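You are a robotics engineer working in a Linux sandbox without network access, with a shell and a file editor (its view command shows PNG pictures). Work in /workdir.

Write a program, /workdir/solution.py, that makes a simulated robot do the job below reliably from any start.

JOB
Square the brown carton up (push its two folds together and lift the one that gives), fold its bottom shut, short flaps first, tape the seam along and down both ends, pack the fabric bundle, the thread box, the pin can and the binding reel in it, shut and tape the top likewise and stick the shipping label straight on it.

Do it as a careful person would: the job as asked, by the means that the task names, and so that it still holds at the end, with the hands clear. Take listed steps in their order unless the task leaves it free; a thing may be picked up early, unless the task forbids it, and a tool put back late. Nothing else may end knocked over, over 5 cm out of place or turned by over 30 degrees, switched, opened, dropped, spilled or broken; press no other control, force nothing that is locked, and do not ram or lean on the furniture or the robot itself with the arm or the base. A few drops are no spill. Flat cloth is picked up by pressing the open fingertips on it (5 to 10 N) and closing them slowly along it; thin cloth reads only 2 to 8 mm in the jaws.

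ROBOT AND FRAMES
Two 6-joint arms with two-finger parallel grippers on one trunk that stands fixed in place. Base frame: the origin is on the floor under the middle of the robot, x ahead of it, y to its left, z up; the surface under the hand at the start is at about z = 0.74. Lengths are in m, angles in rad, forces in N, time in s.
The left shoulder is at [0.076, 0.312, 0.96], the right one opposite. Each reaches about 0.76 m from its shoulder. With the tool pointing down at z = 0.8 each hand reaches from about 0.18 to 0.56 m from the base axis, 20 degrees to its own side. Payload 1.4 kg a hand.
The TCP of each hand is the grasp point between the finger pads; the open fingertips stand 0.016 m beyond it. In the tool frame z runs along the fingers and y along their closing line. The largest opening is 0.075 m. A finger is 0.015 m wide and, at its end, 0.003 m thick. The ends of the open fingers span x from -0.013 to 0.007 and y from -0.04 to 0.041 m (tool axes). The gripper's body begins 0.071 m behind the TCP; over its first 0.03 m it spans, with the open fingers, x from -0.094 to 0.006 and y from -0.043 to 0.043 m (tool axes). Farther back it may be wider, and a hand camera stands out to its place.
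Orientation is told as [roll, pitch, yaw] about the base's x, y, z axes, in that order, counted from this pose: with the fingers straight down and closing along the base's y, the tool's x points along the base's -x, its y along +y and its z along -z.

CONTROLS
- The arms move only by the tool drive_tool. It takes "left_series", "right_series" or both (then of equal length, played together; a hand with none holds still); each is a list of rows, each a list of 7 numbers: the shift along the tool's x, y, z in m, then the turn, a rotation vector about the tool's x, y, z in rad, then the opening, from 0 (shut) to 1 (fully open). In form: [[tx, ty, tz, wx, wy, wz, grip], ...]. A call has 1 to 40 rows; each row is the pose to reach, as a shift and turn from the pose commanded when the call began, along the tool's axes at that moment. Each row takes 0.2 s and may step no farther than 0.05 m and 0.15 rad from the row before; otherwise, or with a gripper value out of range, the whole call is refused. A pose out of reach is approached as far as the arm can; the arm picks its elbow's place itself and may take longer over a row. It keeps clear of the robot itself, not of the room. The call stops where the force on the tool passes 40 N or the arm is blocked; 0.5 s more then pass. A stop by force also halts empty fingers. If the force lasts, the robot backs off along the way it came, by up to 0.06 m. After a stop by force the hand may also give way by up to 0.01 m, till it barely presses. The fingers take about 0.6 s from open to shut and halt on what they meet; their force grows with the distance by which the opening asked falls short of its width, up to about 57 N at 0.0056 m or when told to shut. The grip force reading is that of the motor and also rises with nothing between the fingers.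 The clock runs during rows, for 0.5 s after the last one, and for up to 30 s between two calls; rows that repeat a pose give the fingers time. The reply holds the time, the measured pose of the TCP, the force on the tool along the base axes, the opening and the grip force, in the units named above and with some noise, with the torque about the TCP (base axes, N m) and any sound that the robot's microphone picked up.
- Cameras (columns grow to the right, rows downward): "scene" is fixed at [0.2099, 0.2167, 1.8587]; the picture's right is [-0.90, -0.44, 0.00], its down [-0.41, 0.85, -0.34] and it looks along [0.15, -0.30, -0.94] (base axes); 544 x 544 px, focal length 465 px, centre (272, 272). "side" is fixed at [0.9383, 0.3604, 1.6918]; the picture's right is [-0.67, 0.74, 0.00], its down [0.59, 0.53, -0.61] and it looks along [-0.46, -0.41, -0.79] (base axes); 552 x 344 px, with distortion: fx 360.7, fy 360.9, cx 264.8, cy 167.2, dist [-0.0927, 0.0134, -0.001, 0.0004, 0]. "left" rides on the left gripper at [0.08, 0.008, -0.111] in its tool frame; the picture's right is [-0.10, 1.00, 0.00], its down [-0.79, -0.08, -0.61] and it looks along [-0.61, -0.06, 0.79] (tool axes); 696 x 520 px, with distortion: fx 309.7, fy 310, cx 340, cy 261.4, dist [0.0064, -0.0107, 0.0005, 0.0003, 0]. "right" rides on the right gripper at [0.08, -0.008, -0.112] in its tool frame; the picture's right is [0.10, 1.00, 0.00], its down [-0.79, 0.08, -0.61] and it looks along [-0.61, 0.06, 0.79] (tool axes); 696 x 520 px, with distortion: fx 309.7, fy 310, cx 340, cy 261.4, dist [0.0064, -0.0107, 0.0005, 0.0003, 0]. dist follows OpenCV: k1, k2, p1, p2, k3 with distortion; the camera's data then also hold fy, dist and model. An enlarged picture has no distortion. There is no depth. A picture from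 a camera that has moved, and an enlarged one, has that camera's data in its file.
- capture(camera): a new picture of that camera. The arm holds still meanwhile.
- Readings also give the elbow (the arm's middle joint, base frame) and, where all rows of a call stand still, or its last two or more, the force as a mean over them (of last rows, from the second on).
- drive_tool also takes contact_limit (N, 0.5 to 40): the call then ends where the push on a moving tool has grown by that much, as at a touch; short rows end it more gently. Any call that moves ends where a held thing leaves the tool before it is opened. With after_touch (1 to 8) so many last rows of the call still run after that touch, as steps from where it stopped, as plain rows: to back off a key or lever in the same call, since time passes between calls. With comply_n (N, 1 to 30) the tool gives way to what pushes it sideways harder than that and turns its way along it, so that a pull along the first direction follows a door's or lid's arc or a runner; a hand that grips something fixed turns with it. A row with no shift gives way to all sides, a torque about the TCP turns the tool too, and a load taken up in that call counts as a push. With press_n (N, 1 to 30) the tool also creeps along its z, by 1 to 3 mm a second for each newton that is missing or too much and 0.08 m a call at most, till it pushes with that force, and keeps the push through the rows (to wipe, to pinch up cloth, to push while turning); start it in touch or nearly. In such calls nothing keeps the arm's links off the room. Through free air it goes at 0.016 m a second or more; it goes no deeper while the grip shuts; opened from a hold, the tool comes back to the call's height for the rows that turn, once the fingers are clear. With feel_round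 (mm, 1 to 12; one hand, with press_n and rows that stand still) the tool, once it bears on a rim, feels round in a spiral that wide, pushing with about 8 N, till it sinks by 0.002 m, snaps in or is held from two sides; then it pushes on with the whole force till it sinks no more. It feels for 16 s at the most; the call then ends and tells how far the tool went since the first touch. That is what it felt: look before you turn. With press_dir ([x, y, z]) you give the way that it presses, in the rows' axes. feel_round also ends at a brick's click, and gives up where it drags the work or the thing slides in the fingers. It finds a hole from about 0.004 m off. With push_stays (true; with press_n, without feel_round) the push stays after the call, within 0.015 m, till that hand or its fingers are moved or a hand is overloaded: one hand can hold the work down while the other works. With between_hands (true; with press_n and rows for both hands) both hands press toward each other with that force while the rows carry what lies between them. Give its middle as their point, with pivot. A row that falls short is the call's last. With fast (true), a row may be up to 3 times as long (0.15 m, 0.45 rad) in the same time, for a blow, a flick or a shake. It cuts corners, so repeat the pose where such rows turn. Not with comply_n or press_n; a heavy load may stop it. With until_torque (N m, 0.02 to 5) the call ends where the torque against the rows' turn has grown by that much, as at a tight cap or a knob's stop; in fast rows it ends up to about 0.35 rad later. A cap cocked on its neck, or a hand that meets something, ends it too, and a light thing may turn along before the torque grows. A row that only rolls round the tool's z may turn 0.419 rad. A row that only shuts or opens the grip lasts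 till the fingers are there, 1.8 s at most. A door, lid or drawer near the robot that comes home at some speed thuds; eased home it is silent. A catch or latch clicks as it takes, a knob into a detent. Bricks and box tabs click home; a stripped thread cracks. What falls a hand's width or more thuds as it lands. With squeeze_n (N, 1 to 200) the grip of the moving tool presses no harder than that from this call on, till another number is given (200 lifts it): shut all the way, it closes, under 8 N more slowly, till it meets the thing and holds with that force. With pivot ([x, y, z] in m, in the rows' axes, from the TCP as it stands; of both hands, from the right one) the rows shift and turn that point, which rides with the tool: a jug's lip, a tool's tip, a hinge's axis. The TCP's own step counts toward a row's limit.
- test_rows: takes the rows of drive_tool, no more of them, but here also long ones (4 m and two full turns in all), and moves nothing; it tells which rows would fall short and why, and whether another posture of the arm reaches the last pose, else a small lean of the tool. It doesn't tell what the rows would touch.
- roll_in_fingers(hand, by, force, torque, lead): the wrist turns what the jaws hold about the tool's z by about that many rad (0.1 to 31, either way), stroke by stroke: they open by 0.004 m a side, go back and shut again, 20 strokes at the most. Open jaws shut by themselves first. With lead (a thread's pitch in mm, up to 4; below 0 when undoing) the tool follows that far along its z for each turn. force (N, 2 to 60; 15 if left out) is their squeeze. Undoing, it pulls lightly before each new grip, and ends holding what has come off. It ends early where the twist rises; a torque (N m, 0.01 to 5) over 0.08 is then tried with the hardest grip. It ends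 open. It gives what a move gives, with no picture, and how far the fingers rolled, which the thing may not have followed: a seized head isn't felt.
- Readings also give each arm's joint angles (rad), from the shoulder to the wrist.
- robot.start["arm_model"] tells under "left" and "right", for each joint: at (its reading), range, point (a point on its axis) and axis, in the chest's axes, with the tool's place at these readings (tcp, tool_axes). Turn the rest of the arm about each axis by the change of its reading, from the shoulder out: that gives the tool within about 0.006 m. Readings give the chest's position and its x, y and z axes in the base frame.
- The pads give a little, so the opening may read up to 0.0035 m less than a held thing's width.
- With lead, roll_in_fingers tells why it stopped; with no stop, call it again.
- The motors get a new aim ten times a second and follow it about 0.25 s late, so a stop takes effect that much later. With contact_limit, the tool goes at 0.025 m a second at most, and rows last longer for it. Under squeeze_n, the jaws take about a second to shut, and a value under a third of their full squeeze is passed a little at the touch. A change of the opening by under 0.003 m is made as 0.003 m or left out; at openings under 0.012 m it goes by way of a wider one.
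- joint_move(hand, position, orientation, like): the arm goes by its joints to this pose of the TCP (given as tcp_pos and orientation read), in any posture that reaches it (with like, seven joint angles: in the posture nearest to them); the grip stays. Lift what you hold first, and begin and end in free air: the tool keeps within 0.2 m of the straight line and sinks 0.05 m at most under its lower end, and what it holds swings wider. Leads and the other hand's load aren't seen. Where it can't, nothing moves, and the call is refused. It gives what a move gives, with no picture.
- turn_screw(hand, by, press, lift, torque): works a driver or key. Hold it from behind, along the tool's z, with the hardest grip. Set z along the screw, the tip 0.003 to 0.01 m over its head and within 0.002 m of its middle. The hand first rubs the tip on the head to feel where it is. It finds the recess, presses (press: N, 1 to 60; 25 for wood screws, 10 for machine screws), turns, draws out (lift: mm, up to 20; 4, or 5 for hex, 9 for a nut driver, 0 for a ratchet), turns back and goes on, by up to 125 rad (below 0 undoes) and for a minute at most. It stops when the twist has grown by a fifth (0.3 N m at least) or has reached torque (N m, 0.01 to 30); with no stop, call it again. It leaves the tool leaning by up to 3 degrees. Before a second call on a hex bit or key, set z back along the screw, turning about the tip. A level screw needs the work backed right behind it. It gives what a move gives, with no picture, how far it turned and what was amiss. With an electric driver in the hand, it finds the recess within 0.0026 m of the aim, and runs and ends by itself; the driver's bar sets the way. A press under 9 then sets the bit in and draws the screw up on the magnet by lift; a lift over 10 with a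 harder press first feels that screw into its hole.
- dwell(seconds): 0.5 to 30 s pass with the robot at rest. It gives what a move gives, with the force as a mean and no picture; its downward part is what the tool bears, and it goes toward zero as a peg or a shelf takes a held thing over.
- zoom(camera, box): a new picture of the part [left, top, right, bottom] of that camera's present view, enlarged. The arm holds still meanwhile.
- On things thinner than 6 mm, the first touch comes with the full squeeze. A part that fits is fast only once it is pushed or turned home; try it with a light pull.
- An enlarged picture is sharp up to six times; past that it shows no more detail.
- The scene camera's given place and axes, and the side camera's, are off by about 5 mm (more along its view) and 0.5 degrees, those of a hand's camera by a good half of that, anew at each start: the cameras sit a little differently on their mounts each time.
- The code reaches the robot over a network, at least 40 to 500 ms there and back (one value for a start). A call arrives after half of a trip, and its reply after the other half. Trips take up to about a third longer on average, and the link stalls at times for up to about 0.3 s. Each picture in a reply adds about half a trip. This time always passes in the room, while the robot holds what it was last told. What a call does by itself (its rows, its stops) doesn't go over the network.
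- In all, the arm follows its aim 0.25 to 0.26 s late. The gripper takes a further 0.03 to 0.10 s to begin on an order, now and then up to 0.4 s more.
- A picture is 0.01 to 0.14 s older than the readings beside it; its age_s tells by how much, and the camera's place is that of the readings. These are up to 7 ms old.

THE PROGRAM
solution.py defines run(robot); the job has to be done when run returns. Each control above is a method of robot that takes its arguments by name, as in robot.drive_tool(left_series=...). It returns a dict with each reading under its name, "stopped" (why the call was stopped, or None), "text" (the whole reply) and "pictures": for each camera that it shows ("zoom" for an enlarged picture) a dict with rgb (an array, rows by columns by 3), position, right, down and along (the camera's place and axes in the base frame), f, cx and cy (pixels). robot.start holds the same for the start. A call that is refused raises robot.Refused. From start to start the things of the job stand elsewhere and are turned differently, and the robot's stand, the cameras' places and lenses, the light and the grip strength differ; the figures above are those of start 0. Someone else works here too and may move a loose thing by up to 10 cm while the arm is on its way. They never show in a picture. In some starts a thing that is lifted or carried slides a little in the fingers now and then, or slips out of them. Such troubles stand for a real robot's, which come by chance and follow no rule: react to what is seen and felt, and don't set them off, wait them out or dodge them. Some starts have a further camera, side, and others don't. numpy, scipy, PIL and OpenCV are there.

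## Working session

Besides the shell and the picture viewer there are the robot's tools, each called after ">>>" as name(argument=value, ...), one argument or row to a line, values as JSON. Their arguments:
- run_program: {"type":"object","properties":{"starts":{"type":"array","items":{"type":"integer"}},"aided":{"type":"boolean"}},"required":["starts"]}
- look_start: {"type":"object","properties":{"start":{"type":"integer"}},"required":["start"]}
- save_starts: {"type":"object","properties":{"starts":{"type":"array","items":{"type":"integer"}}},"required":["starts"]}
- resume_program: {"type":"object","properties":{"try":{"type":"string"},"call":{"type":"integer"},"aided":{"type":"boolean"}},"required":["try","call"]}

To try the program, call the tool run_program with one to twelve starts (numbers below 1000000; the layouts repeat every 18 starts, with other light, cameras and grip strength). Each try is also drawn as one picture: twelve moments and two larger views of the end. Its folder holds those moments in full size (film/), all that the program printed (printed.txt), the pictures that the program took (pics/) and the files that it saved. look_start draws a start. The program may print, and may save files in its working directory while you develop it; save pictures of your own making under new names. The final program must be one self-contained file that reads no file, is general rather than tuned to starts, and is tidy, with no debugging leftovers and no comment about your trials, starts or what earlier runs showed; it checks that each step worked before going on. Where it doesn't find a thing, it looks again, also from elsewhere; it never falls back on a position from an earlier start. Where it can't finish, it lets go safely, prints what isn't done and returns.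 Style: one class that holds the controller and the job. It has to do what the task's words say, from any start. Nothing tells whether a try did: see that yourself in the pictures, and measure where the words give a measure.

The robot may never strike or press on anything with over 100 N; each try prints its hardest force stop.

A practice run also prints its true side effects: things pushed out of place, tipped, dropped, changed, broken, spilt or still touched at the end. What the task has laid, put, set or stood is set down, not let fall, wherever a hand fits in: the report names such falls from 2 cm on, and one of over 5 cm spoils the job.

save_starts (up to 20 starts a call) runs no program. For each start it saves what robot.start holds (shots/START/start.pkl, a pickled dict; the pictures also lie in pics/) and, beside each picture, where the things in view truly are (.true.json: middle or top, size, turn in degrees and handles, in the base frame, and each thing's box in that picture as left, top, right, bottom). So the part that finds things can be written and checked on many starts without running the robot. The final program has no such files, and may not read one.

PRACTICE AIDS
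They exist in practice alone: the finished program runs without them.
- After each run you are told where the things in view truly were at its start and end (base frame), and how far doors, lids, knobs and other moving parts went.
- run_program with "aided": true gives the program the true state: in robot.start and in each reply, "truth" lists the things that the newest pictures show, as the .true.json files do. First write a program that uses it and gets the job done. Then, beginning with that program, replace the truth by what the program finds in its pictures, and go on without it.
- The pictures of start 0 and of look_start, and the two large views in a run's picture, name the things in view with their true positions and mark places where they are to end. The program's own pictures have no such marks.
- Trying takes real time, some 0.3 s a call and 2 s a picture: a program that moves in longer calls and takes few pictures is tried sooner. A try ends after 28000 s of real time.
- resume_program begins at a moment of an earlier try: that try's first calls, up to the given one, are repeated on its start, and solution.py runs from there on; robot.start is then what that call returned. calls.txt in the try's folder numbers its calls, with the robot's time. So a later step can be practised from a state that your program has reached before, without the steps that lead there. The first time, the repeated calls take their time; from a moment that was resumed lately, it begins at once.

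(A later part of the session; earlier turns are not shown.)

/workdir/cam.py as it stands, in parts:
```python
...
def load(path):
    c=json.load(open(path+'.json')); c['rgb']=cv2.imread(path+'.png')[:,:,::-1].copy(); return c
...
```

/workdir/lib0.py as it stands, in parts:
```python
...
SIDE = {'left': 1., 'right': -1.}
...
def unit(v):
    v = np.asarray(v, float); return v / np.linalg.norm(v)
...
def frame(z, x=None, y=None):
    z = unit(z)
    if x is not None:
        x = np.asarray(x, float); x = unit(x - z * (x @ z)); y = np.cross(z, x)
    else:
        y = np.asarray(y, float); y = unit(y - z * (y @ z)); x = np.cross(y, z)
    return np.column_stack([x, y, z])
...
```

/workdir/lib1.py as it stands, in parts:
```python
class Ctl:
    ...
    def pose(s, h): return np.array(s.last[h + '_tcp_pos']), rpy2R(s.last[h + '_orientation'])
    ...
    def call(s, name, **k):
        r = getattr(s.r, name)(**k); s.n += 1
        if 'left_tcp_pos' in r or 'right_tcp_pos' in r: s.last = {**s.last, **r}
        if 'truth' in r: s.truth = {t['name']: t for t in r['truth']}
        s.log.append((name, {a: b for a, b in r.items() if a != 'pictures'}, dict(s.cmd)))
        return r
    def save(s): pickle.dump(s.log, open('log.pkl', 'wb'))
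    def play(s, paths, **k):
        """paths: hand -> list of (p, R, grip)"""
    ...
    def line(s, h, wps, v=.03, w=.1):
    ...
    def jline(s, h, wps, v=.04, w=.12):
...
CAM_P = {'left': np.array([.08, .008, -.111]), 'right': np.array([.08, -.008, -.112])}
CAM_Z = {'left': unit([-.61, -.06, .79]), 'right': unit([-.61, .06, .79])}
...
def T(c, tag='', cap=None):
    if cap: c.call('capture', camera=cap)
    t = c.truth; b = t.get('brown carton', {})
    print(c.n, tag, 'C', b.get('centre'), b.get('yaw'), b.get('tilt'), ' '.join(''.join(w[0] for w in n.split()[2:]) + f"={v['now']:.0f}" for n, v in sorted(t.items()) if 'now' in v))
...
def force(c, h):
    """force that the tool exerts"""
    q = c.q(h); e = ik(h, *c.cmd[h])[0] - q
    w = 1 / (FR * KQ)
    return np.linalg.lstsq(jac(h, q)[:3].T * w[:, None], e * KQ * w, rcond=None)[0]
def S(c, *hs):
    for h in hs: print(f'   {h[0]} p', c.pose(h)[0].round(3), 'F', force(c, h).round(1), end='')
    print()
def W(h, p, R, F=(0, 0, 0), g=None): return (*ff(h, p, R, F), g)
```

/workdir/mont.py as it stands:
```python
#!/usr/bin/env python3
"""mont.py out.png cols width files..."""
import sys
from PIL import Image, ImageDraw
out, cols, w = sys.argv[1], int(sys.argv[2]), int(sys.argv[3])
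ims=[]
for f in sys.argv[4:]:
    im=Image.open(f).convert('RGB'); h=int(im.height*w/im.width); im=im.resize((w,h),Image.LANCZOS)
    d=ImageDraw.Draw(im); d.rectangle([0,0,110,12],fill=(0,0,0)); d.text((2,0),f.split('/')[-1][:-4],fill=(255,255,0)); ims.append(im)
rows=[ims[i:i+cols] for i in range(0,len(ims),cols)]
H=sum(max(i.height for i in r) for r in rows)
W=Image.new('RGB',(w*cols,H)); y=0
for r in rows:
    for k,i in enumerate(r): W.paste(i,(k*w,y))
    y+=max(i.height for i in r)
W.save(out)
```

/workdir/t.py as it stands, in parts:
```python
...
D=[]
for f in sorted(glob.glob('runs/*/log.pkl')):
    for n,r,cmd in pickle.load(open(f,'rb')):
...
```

```bash
cd /workdir
cat > e2.py <<'EOF'
def run(robot):
    c = Ctl(robot)
    RR = frame([0.15,-0.2,-1], y=[1,0,0]); RL = frame([0.0,-0.3,-1], y=[-1,0,0])
    x=.44
    c.play({'right': c.jline('right', [([x,-.205,.85], RR, .5), ([x,-.205,.775], RR, .5)]), 'left': c.jline('left', [([.40,.19,.9], RL, .5), ([.43,.19,.775], RL, .5)])})
    xl=.44
    c.play({'right': c.line('right', [([x,-.205,.755],)],v=.01), 'left': c.line('left', [([xl,.19,.742],)],v=.01)}); S(c,'left','right')
    zl=c.pose('left')[0][2]; zr=c.pose('right')[0][2]
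    def both(y,z,f):
        c.play({'right': c.line('right', [W('right',[x,y,z],RR,[0,f,0])],v=.006), 'left': c.line('left', [W('left',[xl,.19,zl],RL,[0,-f,-8])],v=.006)}); T(c); S(c,'left','right')
    both(-.184,zr+.003,1)
    both(-.18,zr+.003,7)
    both(-.18,zr+.02,8)
    for f in (10,13,16,19,22):
        both(-.18,zr+.025,f)
        if c.truth['brown carton left wall']['now']>10: break
    T(c,'','side')
    c.save()
EOF
cat lib0.py lib1.py e2.py > solution.py
```

```text
(no output)
```

>>> run_program(
  starts=[9],
  aided=true,
)

```text
start 9: the program ran to its end; ended at 17 s after 11 calls; force stops 0; side effects: wr carton left is still touched; wr carton back is still touched; picture: runs/010_start9/film.png
truly, at the start (base frame, m): brown carton middle [0.456, 0.074, 0.742], turned -90.0 degrees; fabric bundle middle [0.356, 0.354, 0.756], turned -99.0 degrees; brown carton inside top [0.418, 0.074, 0.821], turned -90.0 degrees; thread box middle [0.44, 0.332, 0.755], turned 73.0 degrees; pin can middle [0.331, -0.262, 0.753], turned -1.0 degrees; binding reel middle [0.333, -0.344, 0.757], turned -143.0 degrees; shipping label middle [0.543, 0.277, 0.815], turned -90.0 degrees; brown carton back bottom flap middle [0.374, -0.082, 0.751], turned to 0.0 degrees (shut 90.0, open 0.0); brown carton back wall middle [0.457, -0.082, 0.751], turned to 178.0 degrees (shut 90.0, open 0.0); brown carton front bottom flap middle [0.373, 0.074, 0.742], turned to 0.0 degrees (shut 90.0, open 0.0); brown carton left bottom flap middle [0.376, 0.097, 0.748], turned to 0.0 degrees (shut 90.0, open 0.0); brown carton back top flap middle [0.541, -0.081, 0.751], turned to 0.0 degrees (shut 90.0, open 0.0); brown carton left wall middle [0.456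, 0.098, 0.748], turned to 2.0 degrees (shut 90.0, open 0.0); brown carton front top flap middle [0.539, 0.075, 0.742], turned to 0.0 degrees (shut 90.0, open 0.0); brown carton left top flap middle [0.535, 0.098, 0.748], turned to 0.0 degrees (shut 90.0, open 0.0); red tape gun middle [0.588, -0.299, 0.769], turned 10.0 degrees
truly, at the end (base frame, m): brown carton middle [0.457, 0.079, 0.747], turned -90.0 degrees; fabric bundle middle [0.356, 0.354, 0.756], turned -99.0 degrees; brown carton inside top [0.42, 0.083, 0.826], turned -90.0 degrees; thread box middle [0.44, 0.332, 0.755], turned 73.0 degrees; pin can middle [0.331, -0.262, 0.753], turned -1.0 degrees; binding reel middle [0.333, -0.344, 0.757], turned -143.0 degrees; shipping label middle [0.543, 0.277, 0.815], turned -90.0 degrees; brown carton left wall middle [0.457, 0.103, 0.752], turned to 2.0 degrees (shut 90.0, open 0.0); brown carton left bottom flap middle [0.378, 0.102, 0.752], turned to 0.0 degrees (shut 90.0, open 0.0); brown carton back wall middle [0.459, -0.076, 0.764], turned to 178.0 degrees (shut 90.0, open 0.0); brown carton back bottom flap middle [0.375, -0.077, 0.764], turned to 0.0 degrees (shut 90.0, open 0.0); brown carton front bottom flap middle [0.374, 0.078, 0.747], turned to -0.0 degrees (shut 90.0, open 0.0); brown carton left top flap middle [0.537, 0.104, 0.752], turned to 0.0 degrees (shut 90.0, open 0.0); brown carton back top flap middle [0.542, -0.076, 0.764], turned to 0.0 degrees (shut 90.0, open 0.0); brown carton front top flap middle [0.541, 0.08, 0.747], turned to -0.0 degrees (shut 90.0, open 0.0); label feeder middle [0.569, 0.277, 0.777], turned -90.0 degrees
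truly, parts that move: brown carton back bottom flap turns from 90 (shut) to 0 (open) degrees: 0 at the start, 0 to 0 on the way, 0 at the end; brown carton back wall turns from 90 (shut) to 0 (open) degrees: 178 at the start, 178 to 178 on the way, 178 at the end; brown carton front bottom flap turns from 90 (shut) to 0 (open) degrees: 0 at the start, 0 to 0 on the way, -0 at the end; brown carton left bottom flap turns from 90 (shut) to 0 (open) degrees: 0 at the start, 0 to 0 on the way, 0 at the end; brown carton back top flap turns from 90 (shut) to 0 (open) degrees: 0 at the start, 0 to 0 on the way, 0 at the end; brown carton left wall turns from 90 (shut) to 0 (open) degrees: 2 at the start, 2 to 2 on the way, 2 at the end; brown carton front top flap turns from 90 (shut) to 0 (open) degrees: 0 at the start, 0 to 0 on the way, -0 at the end; brown carton left top flap turns from 90 (shut) to 0 (open) degrees: 0 at the start, 0 to 0 on the way, 0 at the end
   l p [0.435 0.191 0.753] F [ 1.6 -1.5 -2.2]   r p [ 0.443 -0.202  0.761] F [ 0.7 -0.3 -3.1]
3  C [0.456, 0.078, 0.742] -90.0 0 bbf=0 btf=0 bw=178 fbf=0 ftf=0 lbf=0 ltf=0 lw=2
   l p [0.435 0.192 0.752] F [ 0.6 -1.6 -8.2]   r p [ 0.441 -0.183  0.766] F [ 0.1  0.4 -1.1]
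4  C [0.457, 0.079, 0.742] -90.0 0 bbf=0 btf=0 bw=178 fbf=0 ftf=0 lbf=0 ltf=0 lw=2
   l p [0.434 0.19  0.752] F [ 0.6 -7.1 -8.2]   r p [ 0.441 -0.178  0.766] F [ 0.2  6.3 -2.1]
5  C [0.456, 0.079, 0.744] -90.0 1 bbf=0 btf=0 bw=178 fbf=0 ftf=0 lbf=0 ltf=0 lw=2
   l p [0.434 0.19  0.753] F [ 0.6 -8.1 -8.2]   r p [ 0.439 -0.178  0.774] F [-1.   6.7  3.6]
6  C [0.456, 0.079, 0.745] -90.0 2 bbf=0 btf=0 bw=178 fbf=-0 ftf=0 lbf=0 ltf=0 lw=2
   l p [0.434 0.189 0.753] F [ 0.5 -9.7 -7.7]   r p [ 0.439 -0.177  0.779] F [-1.3  8.6  3.7]
7  C [0.456, 0.079, 0.746] -90.0 2 bbf=0 btf=0 bw=178 fbf=-0 ftf=0 lbf=0 ltf=0 lw=2
   l p [0.434 0.188 0.753] F [  0.4 -12.7  -8. ]   r p [ 0.441 -0.176  0.781] F [-1.1 11.5  2.8]
8  C [0.457, 0.079, 0.746] -90.0 2 bbf=0 btf=0 bw=178 fbf=-0 ftf=0 lbf=0 ltf=0 lw=2
   l p [0.434 0.187 0.753] F [  0.2 -15.3  -7.6]   r p [ 0.441 -0.175  0.782] F [-1.  14.4  2.2]
9  C [0.457, 0.079, 0.746] -90.0 3 bbf=0 btf=0 bw=178 fbf=-0 ftf=-0 lbf=0 ltf=0 lw=2
   l p [0.434 0.186 0.753] F [  0.1 -18.1  -7.4]   r p [ 0.442 -0.174  0.783] F [-1.1 17.3  2. ]
10  C [0.457, 0.079, 0.747] -90.0 3 bbf=0 btf=0 bw=178 fbf=-0 ftf=-0 lbf=0 ltf=0 lw=2
   l p [0.434 0.185 0.754] F [ -0.  -20.8  -7. ]   r p [ 0.443 -0.173  0.785] F [-1.2 20.   1.6]
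11  C [0.457, 0.079, 0.747] -90.0 3 bbf=0 btf=0 bw=178 fbf=-0 ftf=-0 lbf=0 ltf=0 lw=2
```

```bash
cd /workdir; cat >> lib1.py <<'EOF'
def zoom_at(c, cam, P, half):
    if cam in SIDE:
        p, R = c.pose(cam); S0 = c.r.start['pictures'][cam] if 'pictures' in c.r.start and cam in c.r.start['pictures'] else None
        s = -SIDE[cam]
        A = np.array([unit([.10 * s, 1, 0]), unit([-.79, .08 * s, -.61]), CAM_Z[cam]]) @ R.T
        v = A @ (np.asarray(P) - p - R @ CAM_P[cam]); u = v[:2] / v[2] * 310 + [340, 261]; r = half / v[2] * 310; size = (696, 520)
    else:
        if cam not in c.__dict__.setdefault('fix', {}): c.fix[cam] = c.call('capture', camera=cam)['pictures'][cam]
        S0 = c.fix[cam]
        v = np.array([S0['right'], S0['down'], S0['along']]) @ (np.asarray(P) - S0['position']); u = v[:2] / v[2] * S0['f'] + [S0['cx'], S0['cy']]; r = half / v[2] * S0['f']; size = S0['rgb'].shape[1::-1]
    k = size[1] / size[0]
    box = [max(0, u[0] - r), max(0, u[1] - r * k), min(size[0], u[0] + r), min(size[1], u[1] + r * k)]
    return c.call('zoom', camera=cam, box=[int(b) for b in box])
EOF
cat > e2.py <<'EOF'
def run(robot):
    c = Ctl(robot)
    R=frame([.7,0,-1],x=[-1,0,0])
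    c.play({'right': c.jline('right', [([.38,-.2,.9], R, 1),([.38,-.2,.775], R, 1)]), 'left': c.jline('left', [([.38,.19,.9], R, 1),([.38,.19,.775], R, 1)])})
    zoom_at(c,'right',[.37,-.184,.748],.05); zoom_at(c,'left',[.37,.176,.745],.05)
    c.play({'right': c.line('right', [([.38,-.2,.88], R, 1)]), 'left': c.line('left', [([.38,.19,.88], R, 1)])})
    RR = frame([0.15,-0.1,-1], y=[1,0,0]); RL = frame([0.0,-0.2,-1], y=[-1,0,0])
    x=.44
    c.play({'right': c.jline('right', [([x,-.195,.85], RR, .5), ([x,-.195,.775], RR, .5)]), 'left': c.jline('left', [([.40,.19,.9], RL, .5), ([.43,.19,.775], RL, .5)])})
    c.play({'right': c.line('right', [([x,-.195,.745],)],v=.01), 'left': c.line('left', [([x,.19,.742],)],v=.01)}); S(c,'left','right')
    zl=c.pose('left')[0][2]; zr=c.pose('right')[0][2]
    def both(y,z,f):
        c.play({'left': c.line('left', [W('left',[x,y,z],RL,[0,-f,0])],v=.006), 'right': c.line('right', [W('right',[x,-.195,zr],RR,[0,f,-8])],v=.006)}); T(c); S(c,'left','right')
    both(.176,zl+.001,1)
    both(.17,zl+.001,7)
    both(.17,zl+.02,8)
    for f in (10,13,16,19,22):
        both(.17,zl+.035,f)
        if c.truth['brown carton left wall']['now']>10: break
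    T(c,'','side')
    c.save()
EOF
cat lib0.py lib1.py e2.py > solution.py
```

```text
(no output)
```

>>> run_program(
  starts=[9],
  aided=true,
)

```text
start 9: the program ran to its end; ended at 23 s after 15 calls; force stops 0; side effects: wr carton is still touched; wr carton back is still touched; wr carton left is still touched; picture: runs/011_start9/film.png
truly, at the start (base frame, m): brown carton middle [0.456, 0.074, 0.742], turned -90.0 degrees; fabric bundle middle [0.356, 0.354, 0.756], turned -99.0 degrees; brown carton inside top [0.418, 0.074, 0.821], turned -90.0 degrees; thread box middle [0.44, 0.332, 0.755], turned 73.0 degrees; pin can middle [0.331, -0.262, 0.753], turned -1.0 degrees; binding reel middle [0.333, -0.344, 0.757], turned -143.0 degrees; shipping label middle [0.543, 0.277, 0.815], turned -90.0 degrees; brown carton back bottom flap middle [0.374, -0.082, 0.751], turned to 0.0 degrees (shut 90.0, open 0.0); brown carton back wall middle [0.457, -0.082, 0.751], turned to 178.0 degrees (shut 90.0, open 0.0); brown carton front bottom flap middle [0.373, 0.074, 0.742], turned to 0.0 degrees (shut 90.0, open 0.0); brown carton left bottom flap middle [0.376, 0.097, 0.748], turned to 0.0 degrees (shut 90.0, open 0.0); brown carton back top flap middle [0.541, -0.081, 0.751], turned to 0.0 degrees (shut 90.0, open 0.0); brown carton left wall middle [0.456, 0.098, 0.748], turned to 2.0 degrees (shut 90.0, open 0.0); brown carton front top flap middle [0.539, 0.075, 0.742], turned to 0.0 degrees (shut 90.0, open 0.0); brown carton left top flap middle [0.535, 0.098, 0.748], turned to 0.0 degrees (shut 90.0, open 0.0); red tape gun middle [0.588, -0.299, 0.769], turned 10.0 degrees
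truly, at the end (base frame, m): brown carton middle [0.46, 0.068, 0.761], turned -90.0 degrees; fabric bundle middle [0.356, 0.354, 0.756], turned -99.0 degrees; brown carton inside top [0.422, 0.062, 0.841], turned -90.0 degrees; thread box middle [0.44, 0.332, 0.755], turned 73.0 degrees; pin can middle [0.331, -0.262, 0.753], turned -1.0 degrees; binding reel middle [0.333, -0.344, 0.757], turned -143.0 degrees; shipping label middle [0.543, 0.277, 0.815], turned -90.0 degrees; brown carton left wall middle [0.46, 0.091, 0.77], turned to 2.0 degrees (shut 90.0, open 0.0); brown carton left bottom flap middle [0.38, 0.091, 0.769], turned to 0.0 degrees (shut 90.0, open 0.0); brown carton back wall middle [0.459, -0.088, 0.759], turned to 178.0 degrees (shut 90.0, open 0.0); brown carton back bottom flap middle [0.375, -0.088, 0.759], turned to 0.0 degrees (shut 90.0, open 0.0); brown carton front bottom flap middle [0.376, 0.068, 0.761], turned to 0.0 degrees (shut 90.0, open 0.0); brown carton left top flap middle [0.539, 0.09, 0.77], turned to 0.0 degrees (shut 90.0, open 0.0); brown carton back top flap middle [0.542, -0.089, 0.759], turned to 0.0 degrees (shut 90.0, open 0.0); brown carton front top flap middle [0.543, 0.067, 0.761], turned to 0.0 degrees (shut 90.0, open 0.0); label feeder middle [0.569, 0.277, 0.777], turned -90.0 degrees
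truly, parts that move: brown carton back bottom flap turns from 90 (shut) to 0 (open) degrees: 0 at the start, 0 to 0 on the way, 0 at the end; brown carton back wall turns from 90 (shut) to 0 (open) degrees: 178 at the start, 178 to 178 on the way, 178 at the end; brown carton front bottom flap turns from 90 (shut) to 0 (open) degrees: 0 at the start, 0 to 0 on the way, 0 at the end; brown carton left bottom flap turns from 90 (shut) to 0 (open) degrees: 0 at the start, 0 to 0 on the way, 0 at the end; brown carton back top flap turns from 90 (shut) to 0 (open) degrees: 0 at the start, 0 to 0 on the way, 0 at the end; brown carton left wall turns from 90 (shut) to 0 (open) degrees: 2 at the start, 2 to 2 on the way, 2 at the end; brown carton front top flap turns from 90 (shut) to 0 (open) degrees: 0 at the start, 0 to 0 on the way, 0 at the end; brown carton left top flap turns from 90 (shut) to 0 (open) degrees: 0 at the start, 0 to 0 on the way, 0 at the end
   l p [0.434 0.189 0.753] F [ 1.6 -1.3 -3.3]   r p [ 0.443 -0.195  0.76 ] F [ 2.8  1.9 -8.3]
7  C [0.457, 0.069, 0.742] -90.0 0 bbf=0 btf=0 bw=178 fbf=0 ftf=0 lbf=0 ltf=0 lw=2
   l p [0.437 0.179 0.755] F [ 0.4 -2.6 -3.4]   r p [ 0.441 -0.195  0.76 ] F [-0.2  1.  -7.2]
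8  C [0.459, 0.068, 0.742] -90.0 0 bbf=0 btf=0 bw=178 fbf=0 ftf=0 lbf=0 ltf=0 lw=2
   l p [0.439 0.176 0.755] F [ 0.6 -9.7 -5.5]   r p [ 0.441 -0.192  0.76 ] F [-0.5  6.4 -6.6]
9  C [0.458, 0.069, 0.749] -90.0 2 bbf=0 btf=0 bw=178 fbf=0 ftf=0 lbf=0 ltf=0 lw=2
   l p [0.437 0.176 0.766] F [-0.4 -9.5 -2.4]   r p [ 0.441 -0.192  0.761] F [-0.6  7.3 -5.9]
10  C [0.457, 0.069, 0.758] -90.0 4 bbf=0 btf=0 bw=178 fbf=0 ftf=0 lbf=0 ltf=0 lw=2
   l p [0.437 0.175 0.779] F [ -0.5 -11.2  -1.7]   r p [ 0.441 -0.191  0.761] F [-0.6  9.1 -6.2]
11  C [0.458, 0.068, 0.76] -90.0 4 bbf=0 btf=0 bw=178 fbf=0 ftf=0 lbf=0 ltf=0 lw=2
   l p [0.438 0.174 0.782] F [ -0.6 -13.7  -1.2]   r p [ 0.441 -0.19   0.761] F [-0.6 12.  -6.3]
12  C [0.459, 0.068, 0.76] -90.0 4 bbf=0 btf=0 bw=178 fbf=0 ftf=0 lbf=0 ltf=0 lw=2
   l p [0.439 0.173 0.782] F [ -0.8 -16.3  -0.8]   r p [ 0.44  -0.189  0.761] F [-0.8 14.9 -6.1]
13  C [0.459, 0.068, 0.761] -90.0 4 bbf=0 btf=0 bw=178 fbf=0 ftf=0 lbf=0 ltf=0 lw=2
   l p [0.439 0.172 0.783] F [ -0.8 -19.   -0.4]   r p [ 0.44  -0.188  0.761] F [-0.9 17.6 -5.7]
14  C [0.46, 0.068, 0.761] -90.0 4 bbf=0 btf=0 bw=178 fbf=0 ftf=0 lbf=0 ltf=0 lw=2
   l p [0.44  0.171 0.784] F [ -0.9 -21.7   0. ]   r p [ 0.44  -0.187  0.761] F [-1.  20.4 -5.2]
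15  C [0.46, 0.068, 0.761] -90.0 4 bbf=0 btf=0 bw=178 fbf=0 ftf=0 lbf=0 ltf=0 lw=2
```

```bash
cd /workdir; R=$(ls -d runs/* | tail -1); ./mont.py v/a.png 2 696 $R/pics/*zoom.png
```

```text
(no output)
```

View /workdir/v/a.png

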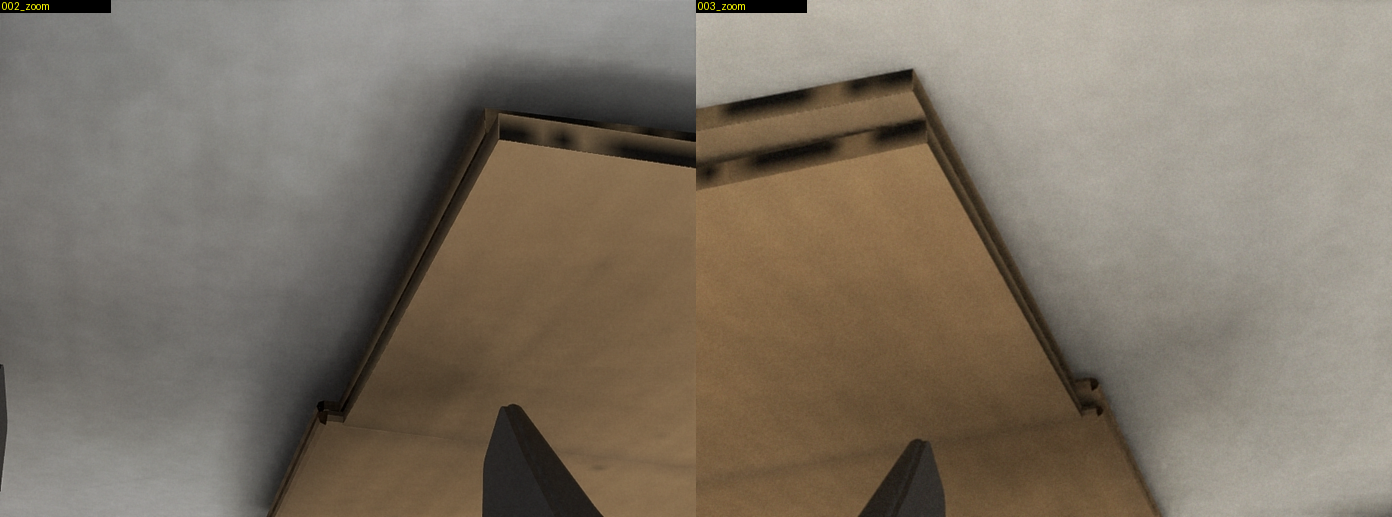

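```bash
cd /workdir; cat >> lib1.py <<'EOF'
def resume(c, log, n):
    c.cmd = {h: (np.array(v[0]), np.array(v[1])) for h, v in log.items()}
EOF
cat > mk.py <<'EOF'
#!/usr/bin/env python3
"""mk.py exp.py [run call]: build solution.py; with run+call embeds the commanded poses at that call as CMD"""
import sys,pickle,glob
s=open('lib0.py').read()+open('lib1.py').read()
if len(sys.argv)>2:
    d=glob.glob(f'runs/{int(sys.argv[2]):03d}_*')[0]; log=pickle.load(open(d+'/log.pkl','rb')); n=int(sys.argv[3]); e=log[n-1] if n>0 else log[-1]
    s+='CMD='+repr({h:(v[0].tolist(),v[1].tolist()) for h,v in e[2].items()})+'\n'
    print(d,len(log),open(d+'/calls.txt').read().splitlines()[-1])
open('solution.py','w').write(s+open(sys.argv[1]).read())
EOF
chmod +x mk.py
cat > e2.py <<'EOF'
def run(robot):
    c = Ctl(robot); resume(c,CMD,0)
    RR = frame([0.15,-0.1,-1], y=[1,0,0]); RL = frame([0.0,-0.2,-1], y=[-1,0,0])
    x=.44; zl=.753; zr=.76
    def both(y,z,f):
        c.play({'left': c.line('left', [W('left',[x,y,z],RL,[0,-f,0])],v=.006), 'right': c.line('right', [W('right',[x,-.195,zr],RR,[0,f,-8])],v=.006)}); T(c); S(c,'left','right')
    for z,f in ((.06,22),(.09,22),(.06,27),(.06,32),(.06,36)):
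        both(.17-z*z/.72,zl+z,f)
        if c.truth['brown carton left wall']['now']>10: break
    T(c,'','side')
    c.save()
EOF
./mk.py e2.py 11 14
```

```text
runs/011_start9 15 15 23.3 s capture
```

>>> resume_program(
  try="011_start9",
  call=14,
  aided=true,
)

```text
start 9: the program ran to its end; ended at 27 s after 3 calls; force stops 0; side effects: wr carton is still touched; wr carton left is still touched; wr carton back is still touched; picture: runs/012_start9/film.png
truly, at the start (base frame, m): brown carton middle [0.456, 0.074, 0.742], turned -90.0 degrees; fabric bundle middle [0.356, 0.354, 0.756], turned -99.0 degrees; brown carton inside top [0.418, 0.074, 0.821], turned -90.0 degrees; thread box middle [0.44, 0.332, 0.755], turned 73.0 degrees; pin can middle [0.331, -0.262, 0.753], turned -1.0 degrees; binding reel middle [0.333, -0.344, 0.757], turned -143.0 degrees; shipping label middle [0.543, 0.277, 0.815], turned -90.0 degrees; brown carton back bottom flap middle [0.374, -0.082, 0.751], turned to 0.0 degrees (shut 90.0, open 0.0); brown carton back wall middle [0.457, -0.082, 0.751], turned to 178.0 degrees (shut 90.0, open 0.0); brown carton front bottom flap middle [0.373, 0.074, 0.742], turned to 0.0 degrees (shut 90.0, open 0.0); brown carton left bottom flap middle [0.376, 0.097, 0.748], turned to 0.0 degrees (shut 90.0, open 0.0); brown carton back top flap middle [0.541, -0.081, 0.751], turned to 0.0 degrees (shut 90.0, open 0.0); brown carton left wall middle [0.456, 0.098, 0.748], turned to 2.0 degrees (shut 90.0, open 0.0); brown carton front top flap middle [0.539, 0.075, 0.742], turned to 0.0 degrees (shut 90.0, open 0.0); brown carton left top flap middle [0.535, 0.098, 0.748], turned to 0.0 degrees (shut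 90.0, open 0.0); red tape gun middle [0.588, -0.299, 0.769], turned 10.0 degrees
truly, at the end (base frame, m): brown carton middle [0.466, 0.052, 0.801], turned -91.0 degrees; fabric bundle middle [0.356, 0.354, 0.756], turned -99.0 degrees; brown carton inside top [0.425, 0.008, 0.866], turned -91.0 degrees; thread box middle [0.44, 0.332, 0.755], turned 73.0 degrees; pin can middle [0.331, -0.262, 0.753], turned -1.0 degrees; binding reel middle [0.333, -0.344, 0.757], turned -143.0 degrees; shipping label middle [0.543, 0.277, 0.815], turned -90.0 degrees; brown carton left wall middle [0.465, 0.056, 0.865], turned to 36.6 degrees (shut 90.0, open 0.0); brown carton back wall middle [0.46, -0.106, 0.809], turned to 143.4 degrees (shut 90.0, open 0.0); brown carton left bottom flap middle [0.385, 0.059, 0.863], turned to -0.1 degrees (shut 90.0, open 0.0); brown carton back bottom flap middle [0.377, -0.103, 0.807], turned to -1.2 degrees (shut 90.0, open 0.0); brown carton front bottom flap middle [0.383, 0.055, 0.8], turned to 1.3 degrees (shut 90.0, open 0.0); brown carton left top flap middle [0.544, 0.053, 0.868], turned to -0.0 degrees (shut 90.0, open 0.0); brown carton back top flap middle [0.543, -0.109, 0.811], turned to -0.0 degrees (shut 90.0, open 0.0); brown carton front top flap middle [0.549, 0.049, 0.804], turned to 0.0 degrees (shut 90.0, open 0.0); red tape gun middle [0.588, -0.299, 0.769], turned 10.0 degrees
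truly, parts that move: brown carton back bottom flap turns from 90 (shut) to 0 (open) degrees: 0 at the start, -1.2 to 0 on the way, -1.2 at the end; brown carton back wall turns from 90 (shut) to 0 (open) degrees: 178 at the start, 143.4 to 178 on the way, 143.4 at the end; brown carton front bottom flap turns from 90 (shut) to 0 (open) degrees: 0 at the start, 0 to 1.3 on the way, 1.3 at the end; brown carton left bottom flap turns from 90 (shut) to 0 (open) degrees: 0 at the start, -0.1 to 0 on the way, -0.1 at the end; brown carton back top flap turns from 90 (shut) to 0 (open) degrees: 0 at the start, 0 to 0 on the way, -0 at the end; brown carton left wall turns from 90 (shut) to 0 (open) degrees: 2 at the start, 2 to 36.6 on the way, 36.6 at the end; brown carton front top flap turns from 90 (shut) to 0 (open) degrees: 0 at the start, 0 to 0 on the way, 0 at the end; brown carton left top flap turns from 90 (shut) to 0 (open) degrees: 0 at the start, 0 to 0 on the way, -0 at the end
1  C [0.464, 0.066, 0.782] -91.0 9 bbf=0 btf=0 bw=178 fbf=0 ftf=0 lbf=0 ltf=0 lw=2
   l p [0.445 0.167 0.813] F [ -1.1 -22.7  -2.1]   r p [ 0.44  -0.188  0.761] F [-1.  20.4 -5.4]
2  C [0.466, 0.053, 0.8] -91.0 34 bbf=-1 btf=-0 bw=144 fbf=1 ftf=0 lbf=-0 ltf=-0 lw=36
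   l p [0.446 0.14  0.869] F [  0.5 -20.9  -7.2]   r p [ 0.44  -0.188  0.761] F [-0.9 20.6 -6. ]
3  C [0.466, 0.052, 0.801] -91.0 35 bbf=-1 btf=-0 bw=144 fbf=1 ftf=0 lbf=-0 ltf=-0 lw=36
```

```bash
cd /workdir; R=runs/012_start9; ls $R/pics $R/film | tr '\n' ' '; python3 -c "
from PIL import Image
import glob
a=Image.open('$R/film.png'); print(a.size); a.crop((0,a.height-400,a.width,a.height)).save('v/a.png')
s=Image.open(sorted(glob.glob('$R/pics/*side.png'))[-1]); s=s.crop((130,40,450,280)).resize((960,720),Image.LANCZOS); s.save('v/b.png')"
```

```text
runs/012_start9/film: 00_0s.png 01_0s.png 02_6s.png 03_6s.png 04_12s.png 05_12s.png 06_18s.png 07_18s.png 08_23s.png 09_23s.png 10_27s.png 11_27s.png  runs/012_start9/pics: 022_side.json 022_side.png (1280, 1000)
```

View /workdir/v/b.png

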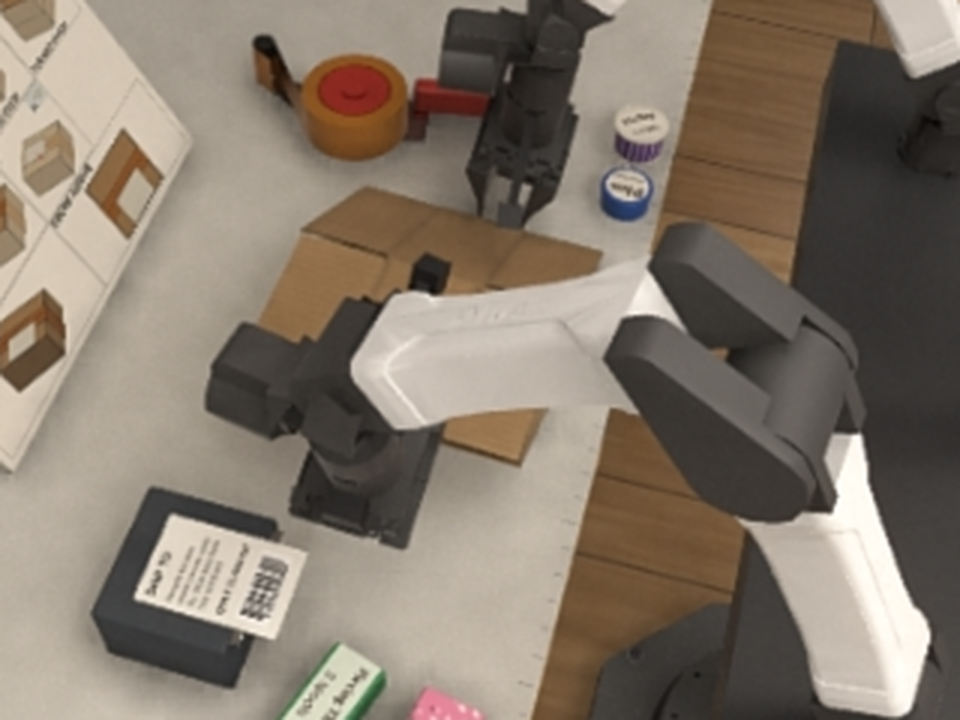

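```bash
cd /workdir; cat > e2.py <<'EOF'
def run(robot):
    c = Ctl(robot); resume(c,CMD,0)
    RR = frame([0.15,-0.1,-1], y=[1,0,0]); RL = frame([0.0,-0.2,-1], y=[-1,0,0])
    x=.44; zl=.753; zr=.76
    def both(a,f):
        a=np.radians(a); p=np.array([x,-.025+.203*np.cos(a),.75+.203*np.sin(a)]); d=unit([0,-.188-p[1],.75-p[2]])*f
        c.play({'left': c.line('left', [W('left',p,RL,d)],v=.005), 'right': c.line('right', [W('right',[x,-.195,zr],RR,[0,-d[1],-8])],v=.005)})
        F=force(c,'left'); a=np.radians(c.truth['brown carton left wall']['now'])
        T(c,'M=%.2f'%(-F[1]*.203*np.sin(a)+F[2]*.203*np.cos(a))); S(c,'left','right')
    for a,f in ((36,15),(36,10),(36,5),(33,3),(27,3),(20,3),(36,10),(45,10),(50,10)):
        both(a,f)
    c.save()
EOF
./mk.py e2.py 12 2
```

```text
runs/012_start9 3 17 26.8 s capture
```

>>> resume_program(
  try="012_start9",
  call=16,
  aided=true,
)

```text
start 9: the program ran to its end; ended at 44 s after 9 calls; force stops 0; side effects: wr carton is still touched; wr carton back is still touched; wr carton left is still touched; picture: runs/013_start9/film.png
truly, at the start (base frame, m): brown carton middle [0.456, 0.074, 0.742], turned -90.0 degrees; fabric bundle middle [0.356, 0.354, 0.756], turned -99.0 degrees; brown carton inside top [0.418, 0.074, 0.821], turned -90.0 degrees; thread box middle [0.44, 0.332, 0.755], turned 73.0 degrees; pin can middle [0.331, -0.262, 0.753], turned -1.0 degrees; binding reel middle [0.333, -0.344, 0.757], turned -143.0 degrees; shipping label middle [0.543, 0.277, 0.815], turned -90.0 degrees; brown carton back bottom flap middle [0.374, -0.082, 0.751], turned to 0.0 degrees (shut 90.0, open 0.0); brown carton back wall middle [0.457, -0.082, 0.751], turned to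 178.0 degrees (shut 90.0, open 0.0); brown carton front bottom flap middle [0.373, 0.074, 0.742], turned to 0.0 degrees (shut 90.0, open 0.0); brown carton left bottom flap middle [0.376, 0.097, 0.748], turned to 0.0 degrees (shut 90.0, open 0.0); brown carton back top flap middle [0.541, -0.081, 0.751], turned to 0.0 degrees (shut 90.0, open 0.0); brown carton left wall middle [0.456, 0.098, 0.748], turned to 2.0 degrees (shut 90.0, open 0.0); brown carton front top flap middle [0.539, 0.075, 0.742], turned to 0.0 degrees (shut 90.0, open 0.0); brown carton left top flap middle [0.535, 0.098, 0.748], turned to 0.0 degrees (shut 90.0, open 0.0); red tape gun middle [0.588, -0.299, 0.769], turned 10.0 degrees
truly, at the end (base frame, m): brown carton middle [0.461, 0.039, 0.817], turned -91.0 degrees; fabric bundle middle [0.356, 0.354, 0.756], turned -99.0 degrees; brown carton inside top [0.423, -0.018, 0.871], turned -91.0 degrees; thread box middle [0.44, 0.332, 0.755], turned 73.0 degrees; pin can middle [0.331, -0.262, 0.753], turned -1.0 degrees; binding reel middle [0.333, -0.344, 0.757], turned -143.0 degrees; shipping label middle [0.543, 0.277, 0.815], turned -90.0 degrees; brown carton left wall middle [0.461, 0.029, 0.897], turned to 49.3 degrees (shut 90.0, open 0.0); brown carton back wall middle [0.459, -0.119, 0.825], turned to 130.7 degrees (shut 90.0, open 0.0); brown carton left bottom flap middle [0.382, 0.03, 0.897], turned to -0.0 degrees (shut 90.0, open 0.0); brown carton right bottom flap middle [0.38, -0.108, 0.746], turned to 1.3 degrees (shut 90.0, open 0.0); brown carton back bottom flap middle [0.376, -0.119, 0.826], turned to -1.2 degrees (shut 90.0, open 0.0); brown carton right top flap middle [0.538, -0.11, 0.745], turned to -0.0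 degrees (shut 90.0, open 0.0); brown carton front bottom flap middle [0.378, 0.04, 0.817], turned to 1.3 degrees (shut 90.0, open 0.0); brown carton left top flap middle [0.54, 0.028, 0.897], turned to -0.0 degrees (shut 90.0, open 0.0); brown carton back top flap middle [0.542, -0.12, 0.825], turned to -0.0 degrees (shut 90.0, open 0.0)
truly, parts that move: brown carton back bottom flap turns from 90 (shut) to 0 (open) degrees: 0 at the start, -1.2 to 0 on the way, -1.2 at the end; brown carton back wall turns from 90 (shut) to 0 (open) degrees: 178 at the start, 130.7 to 178 on the way, 130.7 at the end; brown carton front bottom flap turns from 90 (shut) to 0 (open) degrees: 0 at the start, 0 to 1.3 on the way, 1.3 at the end; brown carton left bottom flap turns from 90 (shut) to 0 (open) degrees: 0 at the start, -0.1 to 0 on the way, -0 at the end; brown carton back top flap turns from 90 (shut) to 0 (open) degrees: 0 at the start, 0 to 0 on the way, -0 at the end; brown carton left wall turns from 90 (shut) to 0 (open) degrees: 2 at the start, 2 to 49.3 on the way, 49.3 at the end; brown carton front top flap turns from 90 (shut) to 0 (open) degrees: 0 at the start, 0 to 0 on the way, 0 at the end; brown carton left top flap turns from 90 (shut) to 0 (open) degrees: 0 at the start, 0 to 0 on the way, -0 at the end
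1 M=-0.08 C [0.466, 0.047, 0.808] -91.0 40 bbf=-1 btf=-0 bw=139 fbf=1 ftf=0 lbf=-0 ltf=-0 lw=41
   l p [0.446 0.13  0.884] F [  0.1 -15.2 -13.9]   r p [ 0.441 -0.19   0.761] F [-0.8 13.1 -6.7]
2 M=-0.20 C [0.466, 0.048, 0.807] -91.0 39 bbf=-1 btf=-0 bw=139 fbf=1 ftf=0 lbf=-0 ltf=-0 lw=41
   l p [0.446 0.133 0.882] F [ -0.1 -10.   -9.8]   r p [ 0.44  -0.192  0.76 ] F [-0.7  8.6 -6.9]
3 M=-0.13 C [0.466, 0.051, 0.804] -91.0 37 bbf=-1 btf=-0 bw=141 fbf=1 ftf=0 lbf=-0 ltf=-0 lw=39
   l p [0.446 0.138 0.878] F [-0.6 -5.2 -5. ]   r p [ 0.441 -0.193  0.76 ] F [-0.4  4.3 -8. ]
4 M=0.24 C [0.464, 0.054, 0.798] -91.0 33 bbf=-1 btf=-0 bw=145 fbf=1 ftf=0 lbf=-0 ltf=-0 lw=35
   l p [0.445 0.147 0.866] F [-0.7 -3.2 -0.8]   r p [ 0.441 -0.194  0.76 ] F [-0.4  2.6 -7.9]
5 M=0.27 C [0.464, 0.059, 0.789] -91.0 27 bbf=-1 btf=-0 bw=151 fbf=1 ftf=0 lbf=-0 ltf=-0 lw=29
   l p [0.445 0.157 0.847] F [-0.6 -3.2 -0.2]   r p [ 0.441 -0.194  0.76 ] F [-0.4  2.6 -7.9]
6 M=0.29 C [0.462, 0.063, 0.777] -91.0 20 bbf=-1 btf=-0 bw=158 fbf=1 ftf=0 lbf=-0 ltf=-0 lw=22
   l p [0.443 0.166 0.824] F [-0.3 -3.2  0.3]   r p [ 0.441 -0.194  0.76 ] F [-0.4  2.7 -7.9]
7 M=0.50 C [0.46, 0.054, 0.797] -91.0 33 bbf=-1 btf=-0 bw=145 fbf=1 ftf=0 lbf=-0 ltf=-0 lw=35
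   l p [0.441 0.144 0.867] F [ -0.4 -10.4  -4.3]   r p [ 0.44  -0.191  0.761] F [-0.5  8.6 -7.2]
8 M=0.60 C [0.461, 0.045, 0.811] -91.0 43 bbf=-1 btf=-0 bw=135 fbf=1 ftf=0 lbf=-0 ltf=-0 lw=45
   l p [0.441 0.123 0.893] F [ -0.1 -10.5  -6.2]   r p [ 0.441 -0.192  0.76 ] F [-0.6  8.3 -7. ]
9 M=0.69 C [0.461, 0.039, 0.817] -91.0 47 bbf=-1 btf=-0 bw=131 fbf=1 ftf=0 lbf=-0 ltf=-0 lw=49
   l p [0.441 0.113 0.904] F [ -0.2 -10.7  -7.3]   r p [ 0.441 -0.192  0.761] F [-0.6  8.  -7. ]
```

```bash
cd /workdir
cat > e2.py <<'EOF'
def run(robot):
    c = Ctl(robot); resume(c,CMD,0); c.grip={'left':.5,'right':.5}
    RR = frame([0.15,-0.1,-1], y=[1,0,0]); RL = frame([0.0,-0.2,-1], y=[-1,0,0])
    x=.44; zl=.754; zr=.76
    def both(h,f):
        p=np.array([x,-.188+np.sqrt(.362**2-h*h),zl+h]); d=unit([0,-.188-p[1],-h])*f
        c.play({'left': c.line('left', [W('left',p,RL,d)],v=.008), 'right': c.line('right', [W('right',[x,-.192,zr],RR,[0,-d[1],-8])],v=.008)})
        a=c.truth['brown carton left wall']['now']; print(f"f{f} h{h}: tilt {c.truth['brown carton']['tilt']} a {a}",end=' | ')
        return a
    for f in (7,11,15,19):
        for h in (.03,.06,.09,.12,.15,.18,.1,.03):
            a=both(h,f)
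            if a>10: break
        print()
        if a>10: break
    T(c); S(c,'left','right')
    c.save()
EOF
./mk.py e2.py 11 8
```

```text
runs/011_start9 15 15 23.3 s capture
```

>>> resume_program(
  try="011_start9",
  call=8,
  aided=true,
)

```text
start 9: the program ran to its end; ended at 51 s after 22 calls; force stops 0; side effects: wr carton is still touched; wr carton back is still touched; wr carton left is still touched; picture: runs/014_start9/film.png
truly, at the start (base frame, m): brown carton middle [0.456, 0.074, 0.742], turned -90.0 degrees; fabric bundle middle [0.356, 0.354, 0.756], turned -99.0 degrees; brown carton inside top [0.418, 0.074, 0.821], turned -90.0 degrees; thread box middle [0.44, 0.332, 0.755], turned 73.0 degrees; pin can middle [0.331, -0.262, 0.753], turned -1.0 degrees; binding reel middle [0.333, -0.344, 0.757], turned -143.0 degrees; shipping label middle [0.543, 0.277, 0.815], turned -90.0 degrees; brown carton back bottom flap middle [0.374, -0.082, 0.751], turned to 0.0 degrees (shut 90.0, open 0.0); brown carton back wall middle [0.457, -0.082, 0.751], turned to 178.0 degrees (shut 90.0, open 0.0); brown carton front bottom flap middle [0.373, 0.074, 0.742], turned to 0.0 degrees (shut 90.0, open 0.0); brown carton left bottom flap middle [0.376, 0.097, 0.748], turned to 0.0 degrees (shut 90.0, open 0.0); brown carton back top flap middle [0.541, -0.081, 0.751], turned to 0.0 degrees (shut 90.0, open 0.0); brown carton left wall middle [0.456, 0.098, 0.748], turned to 2.0 degrees (shut 90.0, open 0.0); brown carton front top flap middle [0.539, 0.075, 0.742], turned to 0.0 degrees (shut 90.0, open 0.0); brown carton left top flap middle [0.535, 0.098, 0.748], turned to 0.0 degrees (shut 90.0, open 0.0);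 red tape gun middle [0.588, -0.299, 0.769], turned 10.0 degrees
truly, at the end (base frame, m): brown carton middle [0.452, 0.037, 0.833], turned -89.0 degrees; fabric bundle middle [0.356, 0.354, 0.756], turned -99.0 degrees; brown carton inside top [0.416, -0.022, 0.887], turned -89.0 degrees; thread box middle [0.44, 0.332, 0.755], turned 73.0 degrees; pin can middle [0.331, -0.262, 0.753], turned -1.0 degrees; binding reel middle [0.333, -0.344, 0.757], turned -143.0 degrees; shipping label middle [0.543, 0.277, 0.815], turned -90.0 degrees; brown carton left wall middle [0.452, 0.026, 0.904], turned to 42.1 degrees (shut 90.0, open 0.0); brown carton back wall middle [0.456, -0.121, 0.82], turned to 137.9 degrees (shut 90.0, open 0.0); brown carton right bottom flap middle [0.376, -0.111, 0.75], turned to 0.6 degrees (shut 90.0, open 0.0); brown carton left bottom flap middle [0.373, 0.025, 0.904], turned to 0.0 degrees (shut 90.0, open 0.0); brown carton back bottom flap middle [0.372, -0.122, 0.82], turned to 0.0 degrees (shut 90.0, open 0.0); brown carton right top flap middle [0.535, -0.108, 0.75], turned to 0.9 degrees (shut 90.0, open 0.0); brown carton front bottom flap middle [0.369, 0.036, 0.833], turned to -0.0 degrees (shut 90.0, open 0.0); brown carton left top flap middle [0.532, 0.028, 0.904], turned to -0.0 degrees (shut 90.0, open 0.0); brown carton back top flap middle [0.539, -0.119, 0.82], turned to -0.0 degrees (shut 90.0, open 0.0)
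truly, parts that move: brown carton back bottom flap turns from 90 (shut) to 0 (open) degrees: 0 at the start, 0 to 0 on the way, 0 at the end; brown carton back wall turns from 90 (shut) to 0 (open) degrees: 178 at the start, 137.9 to 178 on the way, 137.9 at the end; brown carton front bottom flap turns from 90 (shut) to 0 (open) degrees: 0 at the start, 0 to 0 on the way, -0 at the end; brown carton left bottom flap turns from 90 (shut) to 0 (open) degrees: 0 at the start, 0 to 0 on the way, 0 at the end; brown carton back top flap turns from 90 (shut) to 0 (open) degrees: 0 at the start, 0 to 0 on the way, -0 at the end; brown carton left wall turns from 90 (shut) to 0 (open) degrees: 2 at the start, 2 to 42.1 on the way, 42.1 at the end; brown carton front top flap turns from 90 (shut) to 0 (open) degrees: 0 at the start, 0 to 0 on the way, 0 at the end; brown carton left top flap turns from 90 (shut) to 0 (open) degrees: 0 at the start, 0 to 0 on the way, -0 at the end
f7 h0.03: tilt 3 a 2.0 | f7 h0.06: tilt 7 a 2.0 | f7 h0.09: tilt 12 a 2.0 | f7 h0.12: tilt 17 a 2.0 | f7 h0.15: tilt 23 a 2.0 | f7 h0.18: tilt 28 a 2.0 | f7 h0.1: tilt 16 a 2.1 | f7 h0.03: tilt 5 a 2.1 | 
f11 h0.03: tilt 5 a 2.1 | f11 h0.06: tilt 8 a 2.1 | f11 h0.09: tilt 12 a 2.1 | f11 h0.12: tilt 17 a 2.1 | f11 h0.15: tilt 22 a 2.2 | f11 h0.18: tilt 27 a 2.2 | f11 h0.1: tilt 17 a 2.2 | f11 h0.03: tilt 6 a 2.3 | 
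f15 h0.03: tilt 5 a 2.3 | f15 h0.06: tilt 8 a 2.3 | f15 h0.09: tilt 12 a 2.3 | f15 h0.12: tilt 17 a 2.3 | f15 h0.15: tilt 23 a 2.8 | f15 h0.18: tilt 48 a 42.1 | 
22  C [0.452, 0.037, 0.833] -89.0 48 bbf=0 btf=-0 bw=138 fbf=-0 ftf=0 lbf=0 ltf=-0 lw=42
   l p [0.431 0.112 0.922] F [-0.6 -7.7 -2.6]   r p [ 0.441 -0.19   0.761] F [-0.  12.5 -8.2]
```

```bash
cd /workdir
cat > e2.py <<'EOF'
def run(robot):
    c = Ctl(robot)
    RR = frame([0.1,0.0,-1], x=[-1,0,0]); RL = frame([0.0,-0.2,-1], y=[-1,0,0])
    x=.45
    c.play({'right': c.jline('right', [([x,-.197,.85], RR, 0.02), ([x,-.197,.775], RR, 0.02)]), 'left': c.jline('left', [([.40,.19,.9], RL, .5), ([.43,.19,.775], RL, .5)])})
    c.play({'right': c.line('right', [([x,-.197,.745],)],v=.01), 'left': c.line('left', [([x,.19,.742],)],v=.01)}); S(c,'left','right')
    zl=c.pose('left')[0][2]+.001; zr=c.pose('right')[0][2]; pr=c.pose('right')[0]
    def both(h,f):
        p=np.array([x,pr[1]+np.sqrt(.365**2-h*h),zl+h]); d=unit([0,pr[1]-p[1],-h])*f
        c.play({'left': c.line('left', [W('left',p,RL,d)],v=.008), 'right': c.line('right', [W('right',pr,RR,[0,-d[1],-8])],v=.008)})
        a=c.truth['brown carton left wall']['now']; print(f"f{f} h{h}: tilt {c.truth['brown carton']['tilt']} a {a}",end=' | ')
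        return a
    for h,f in ((0,1),(0,8),(.03,10),(.06,15),(.09,20),(.12,20),(.15,20),(.18,20),(.18,24)):
        if both(h,f)>10: break
    T(c); S(c,'left','right')
    def arc(a,f,RR,RL):
        a=np.radians(a); p=np.array([x,pr[1]+.166+.203*np.cos(a),.75+.203*np.sin(a)]); d=unit([0,pr[1]-p[1],.75-p[2]])*f
        c.play({'left': c.line('left', [W('left',p,RL,d)],v=.008,w=.06), 'right': c.line('right', [W('right',pr-[0,0,.004],RR,[0,-d[1],-8])],v=.008,w=.06)})
        F=force(c,'left'); a=np.radians(c.truth['brown carton left wall']['now'])
        T(c,'M=%.2f'%(-F[1]*.203*np.sin(a)+F[2]*.203*np.cos(a))); S(c,'left','right')
    RR2=frame([0.1,1,-1], x=[-1,0,0]); RL2=frame([0.3,-0.6,-1], y=[-1,0,0])
    arc(50,7,RR,RL); arc(55,7,RR2,RL)
    for a in (70,80,90,100): arc(a,7,RR2,RL2)
    T(c,'','side')
    c.save()
EOF
./mk.py e2.py
```

```text
(no output)
```

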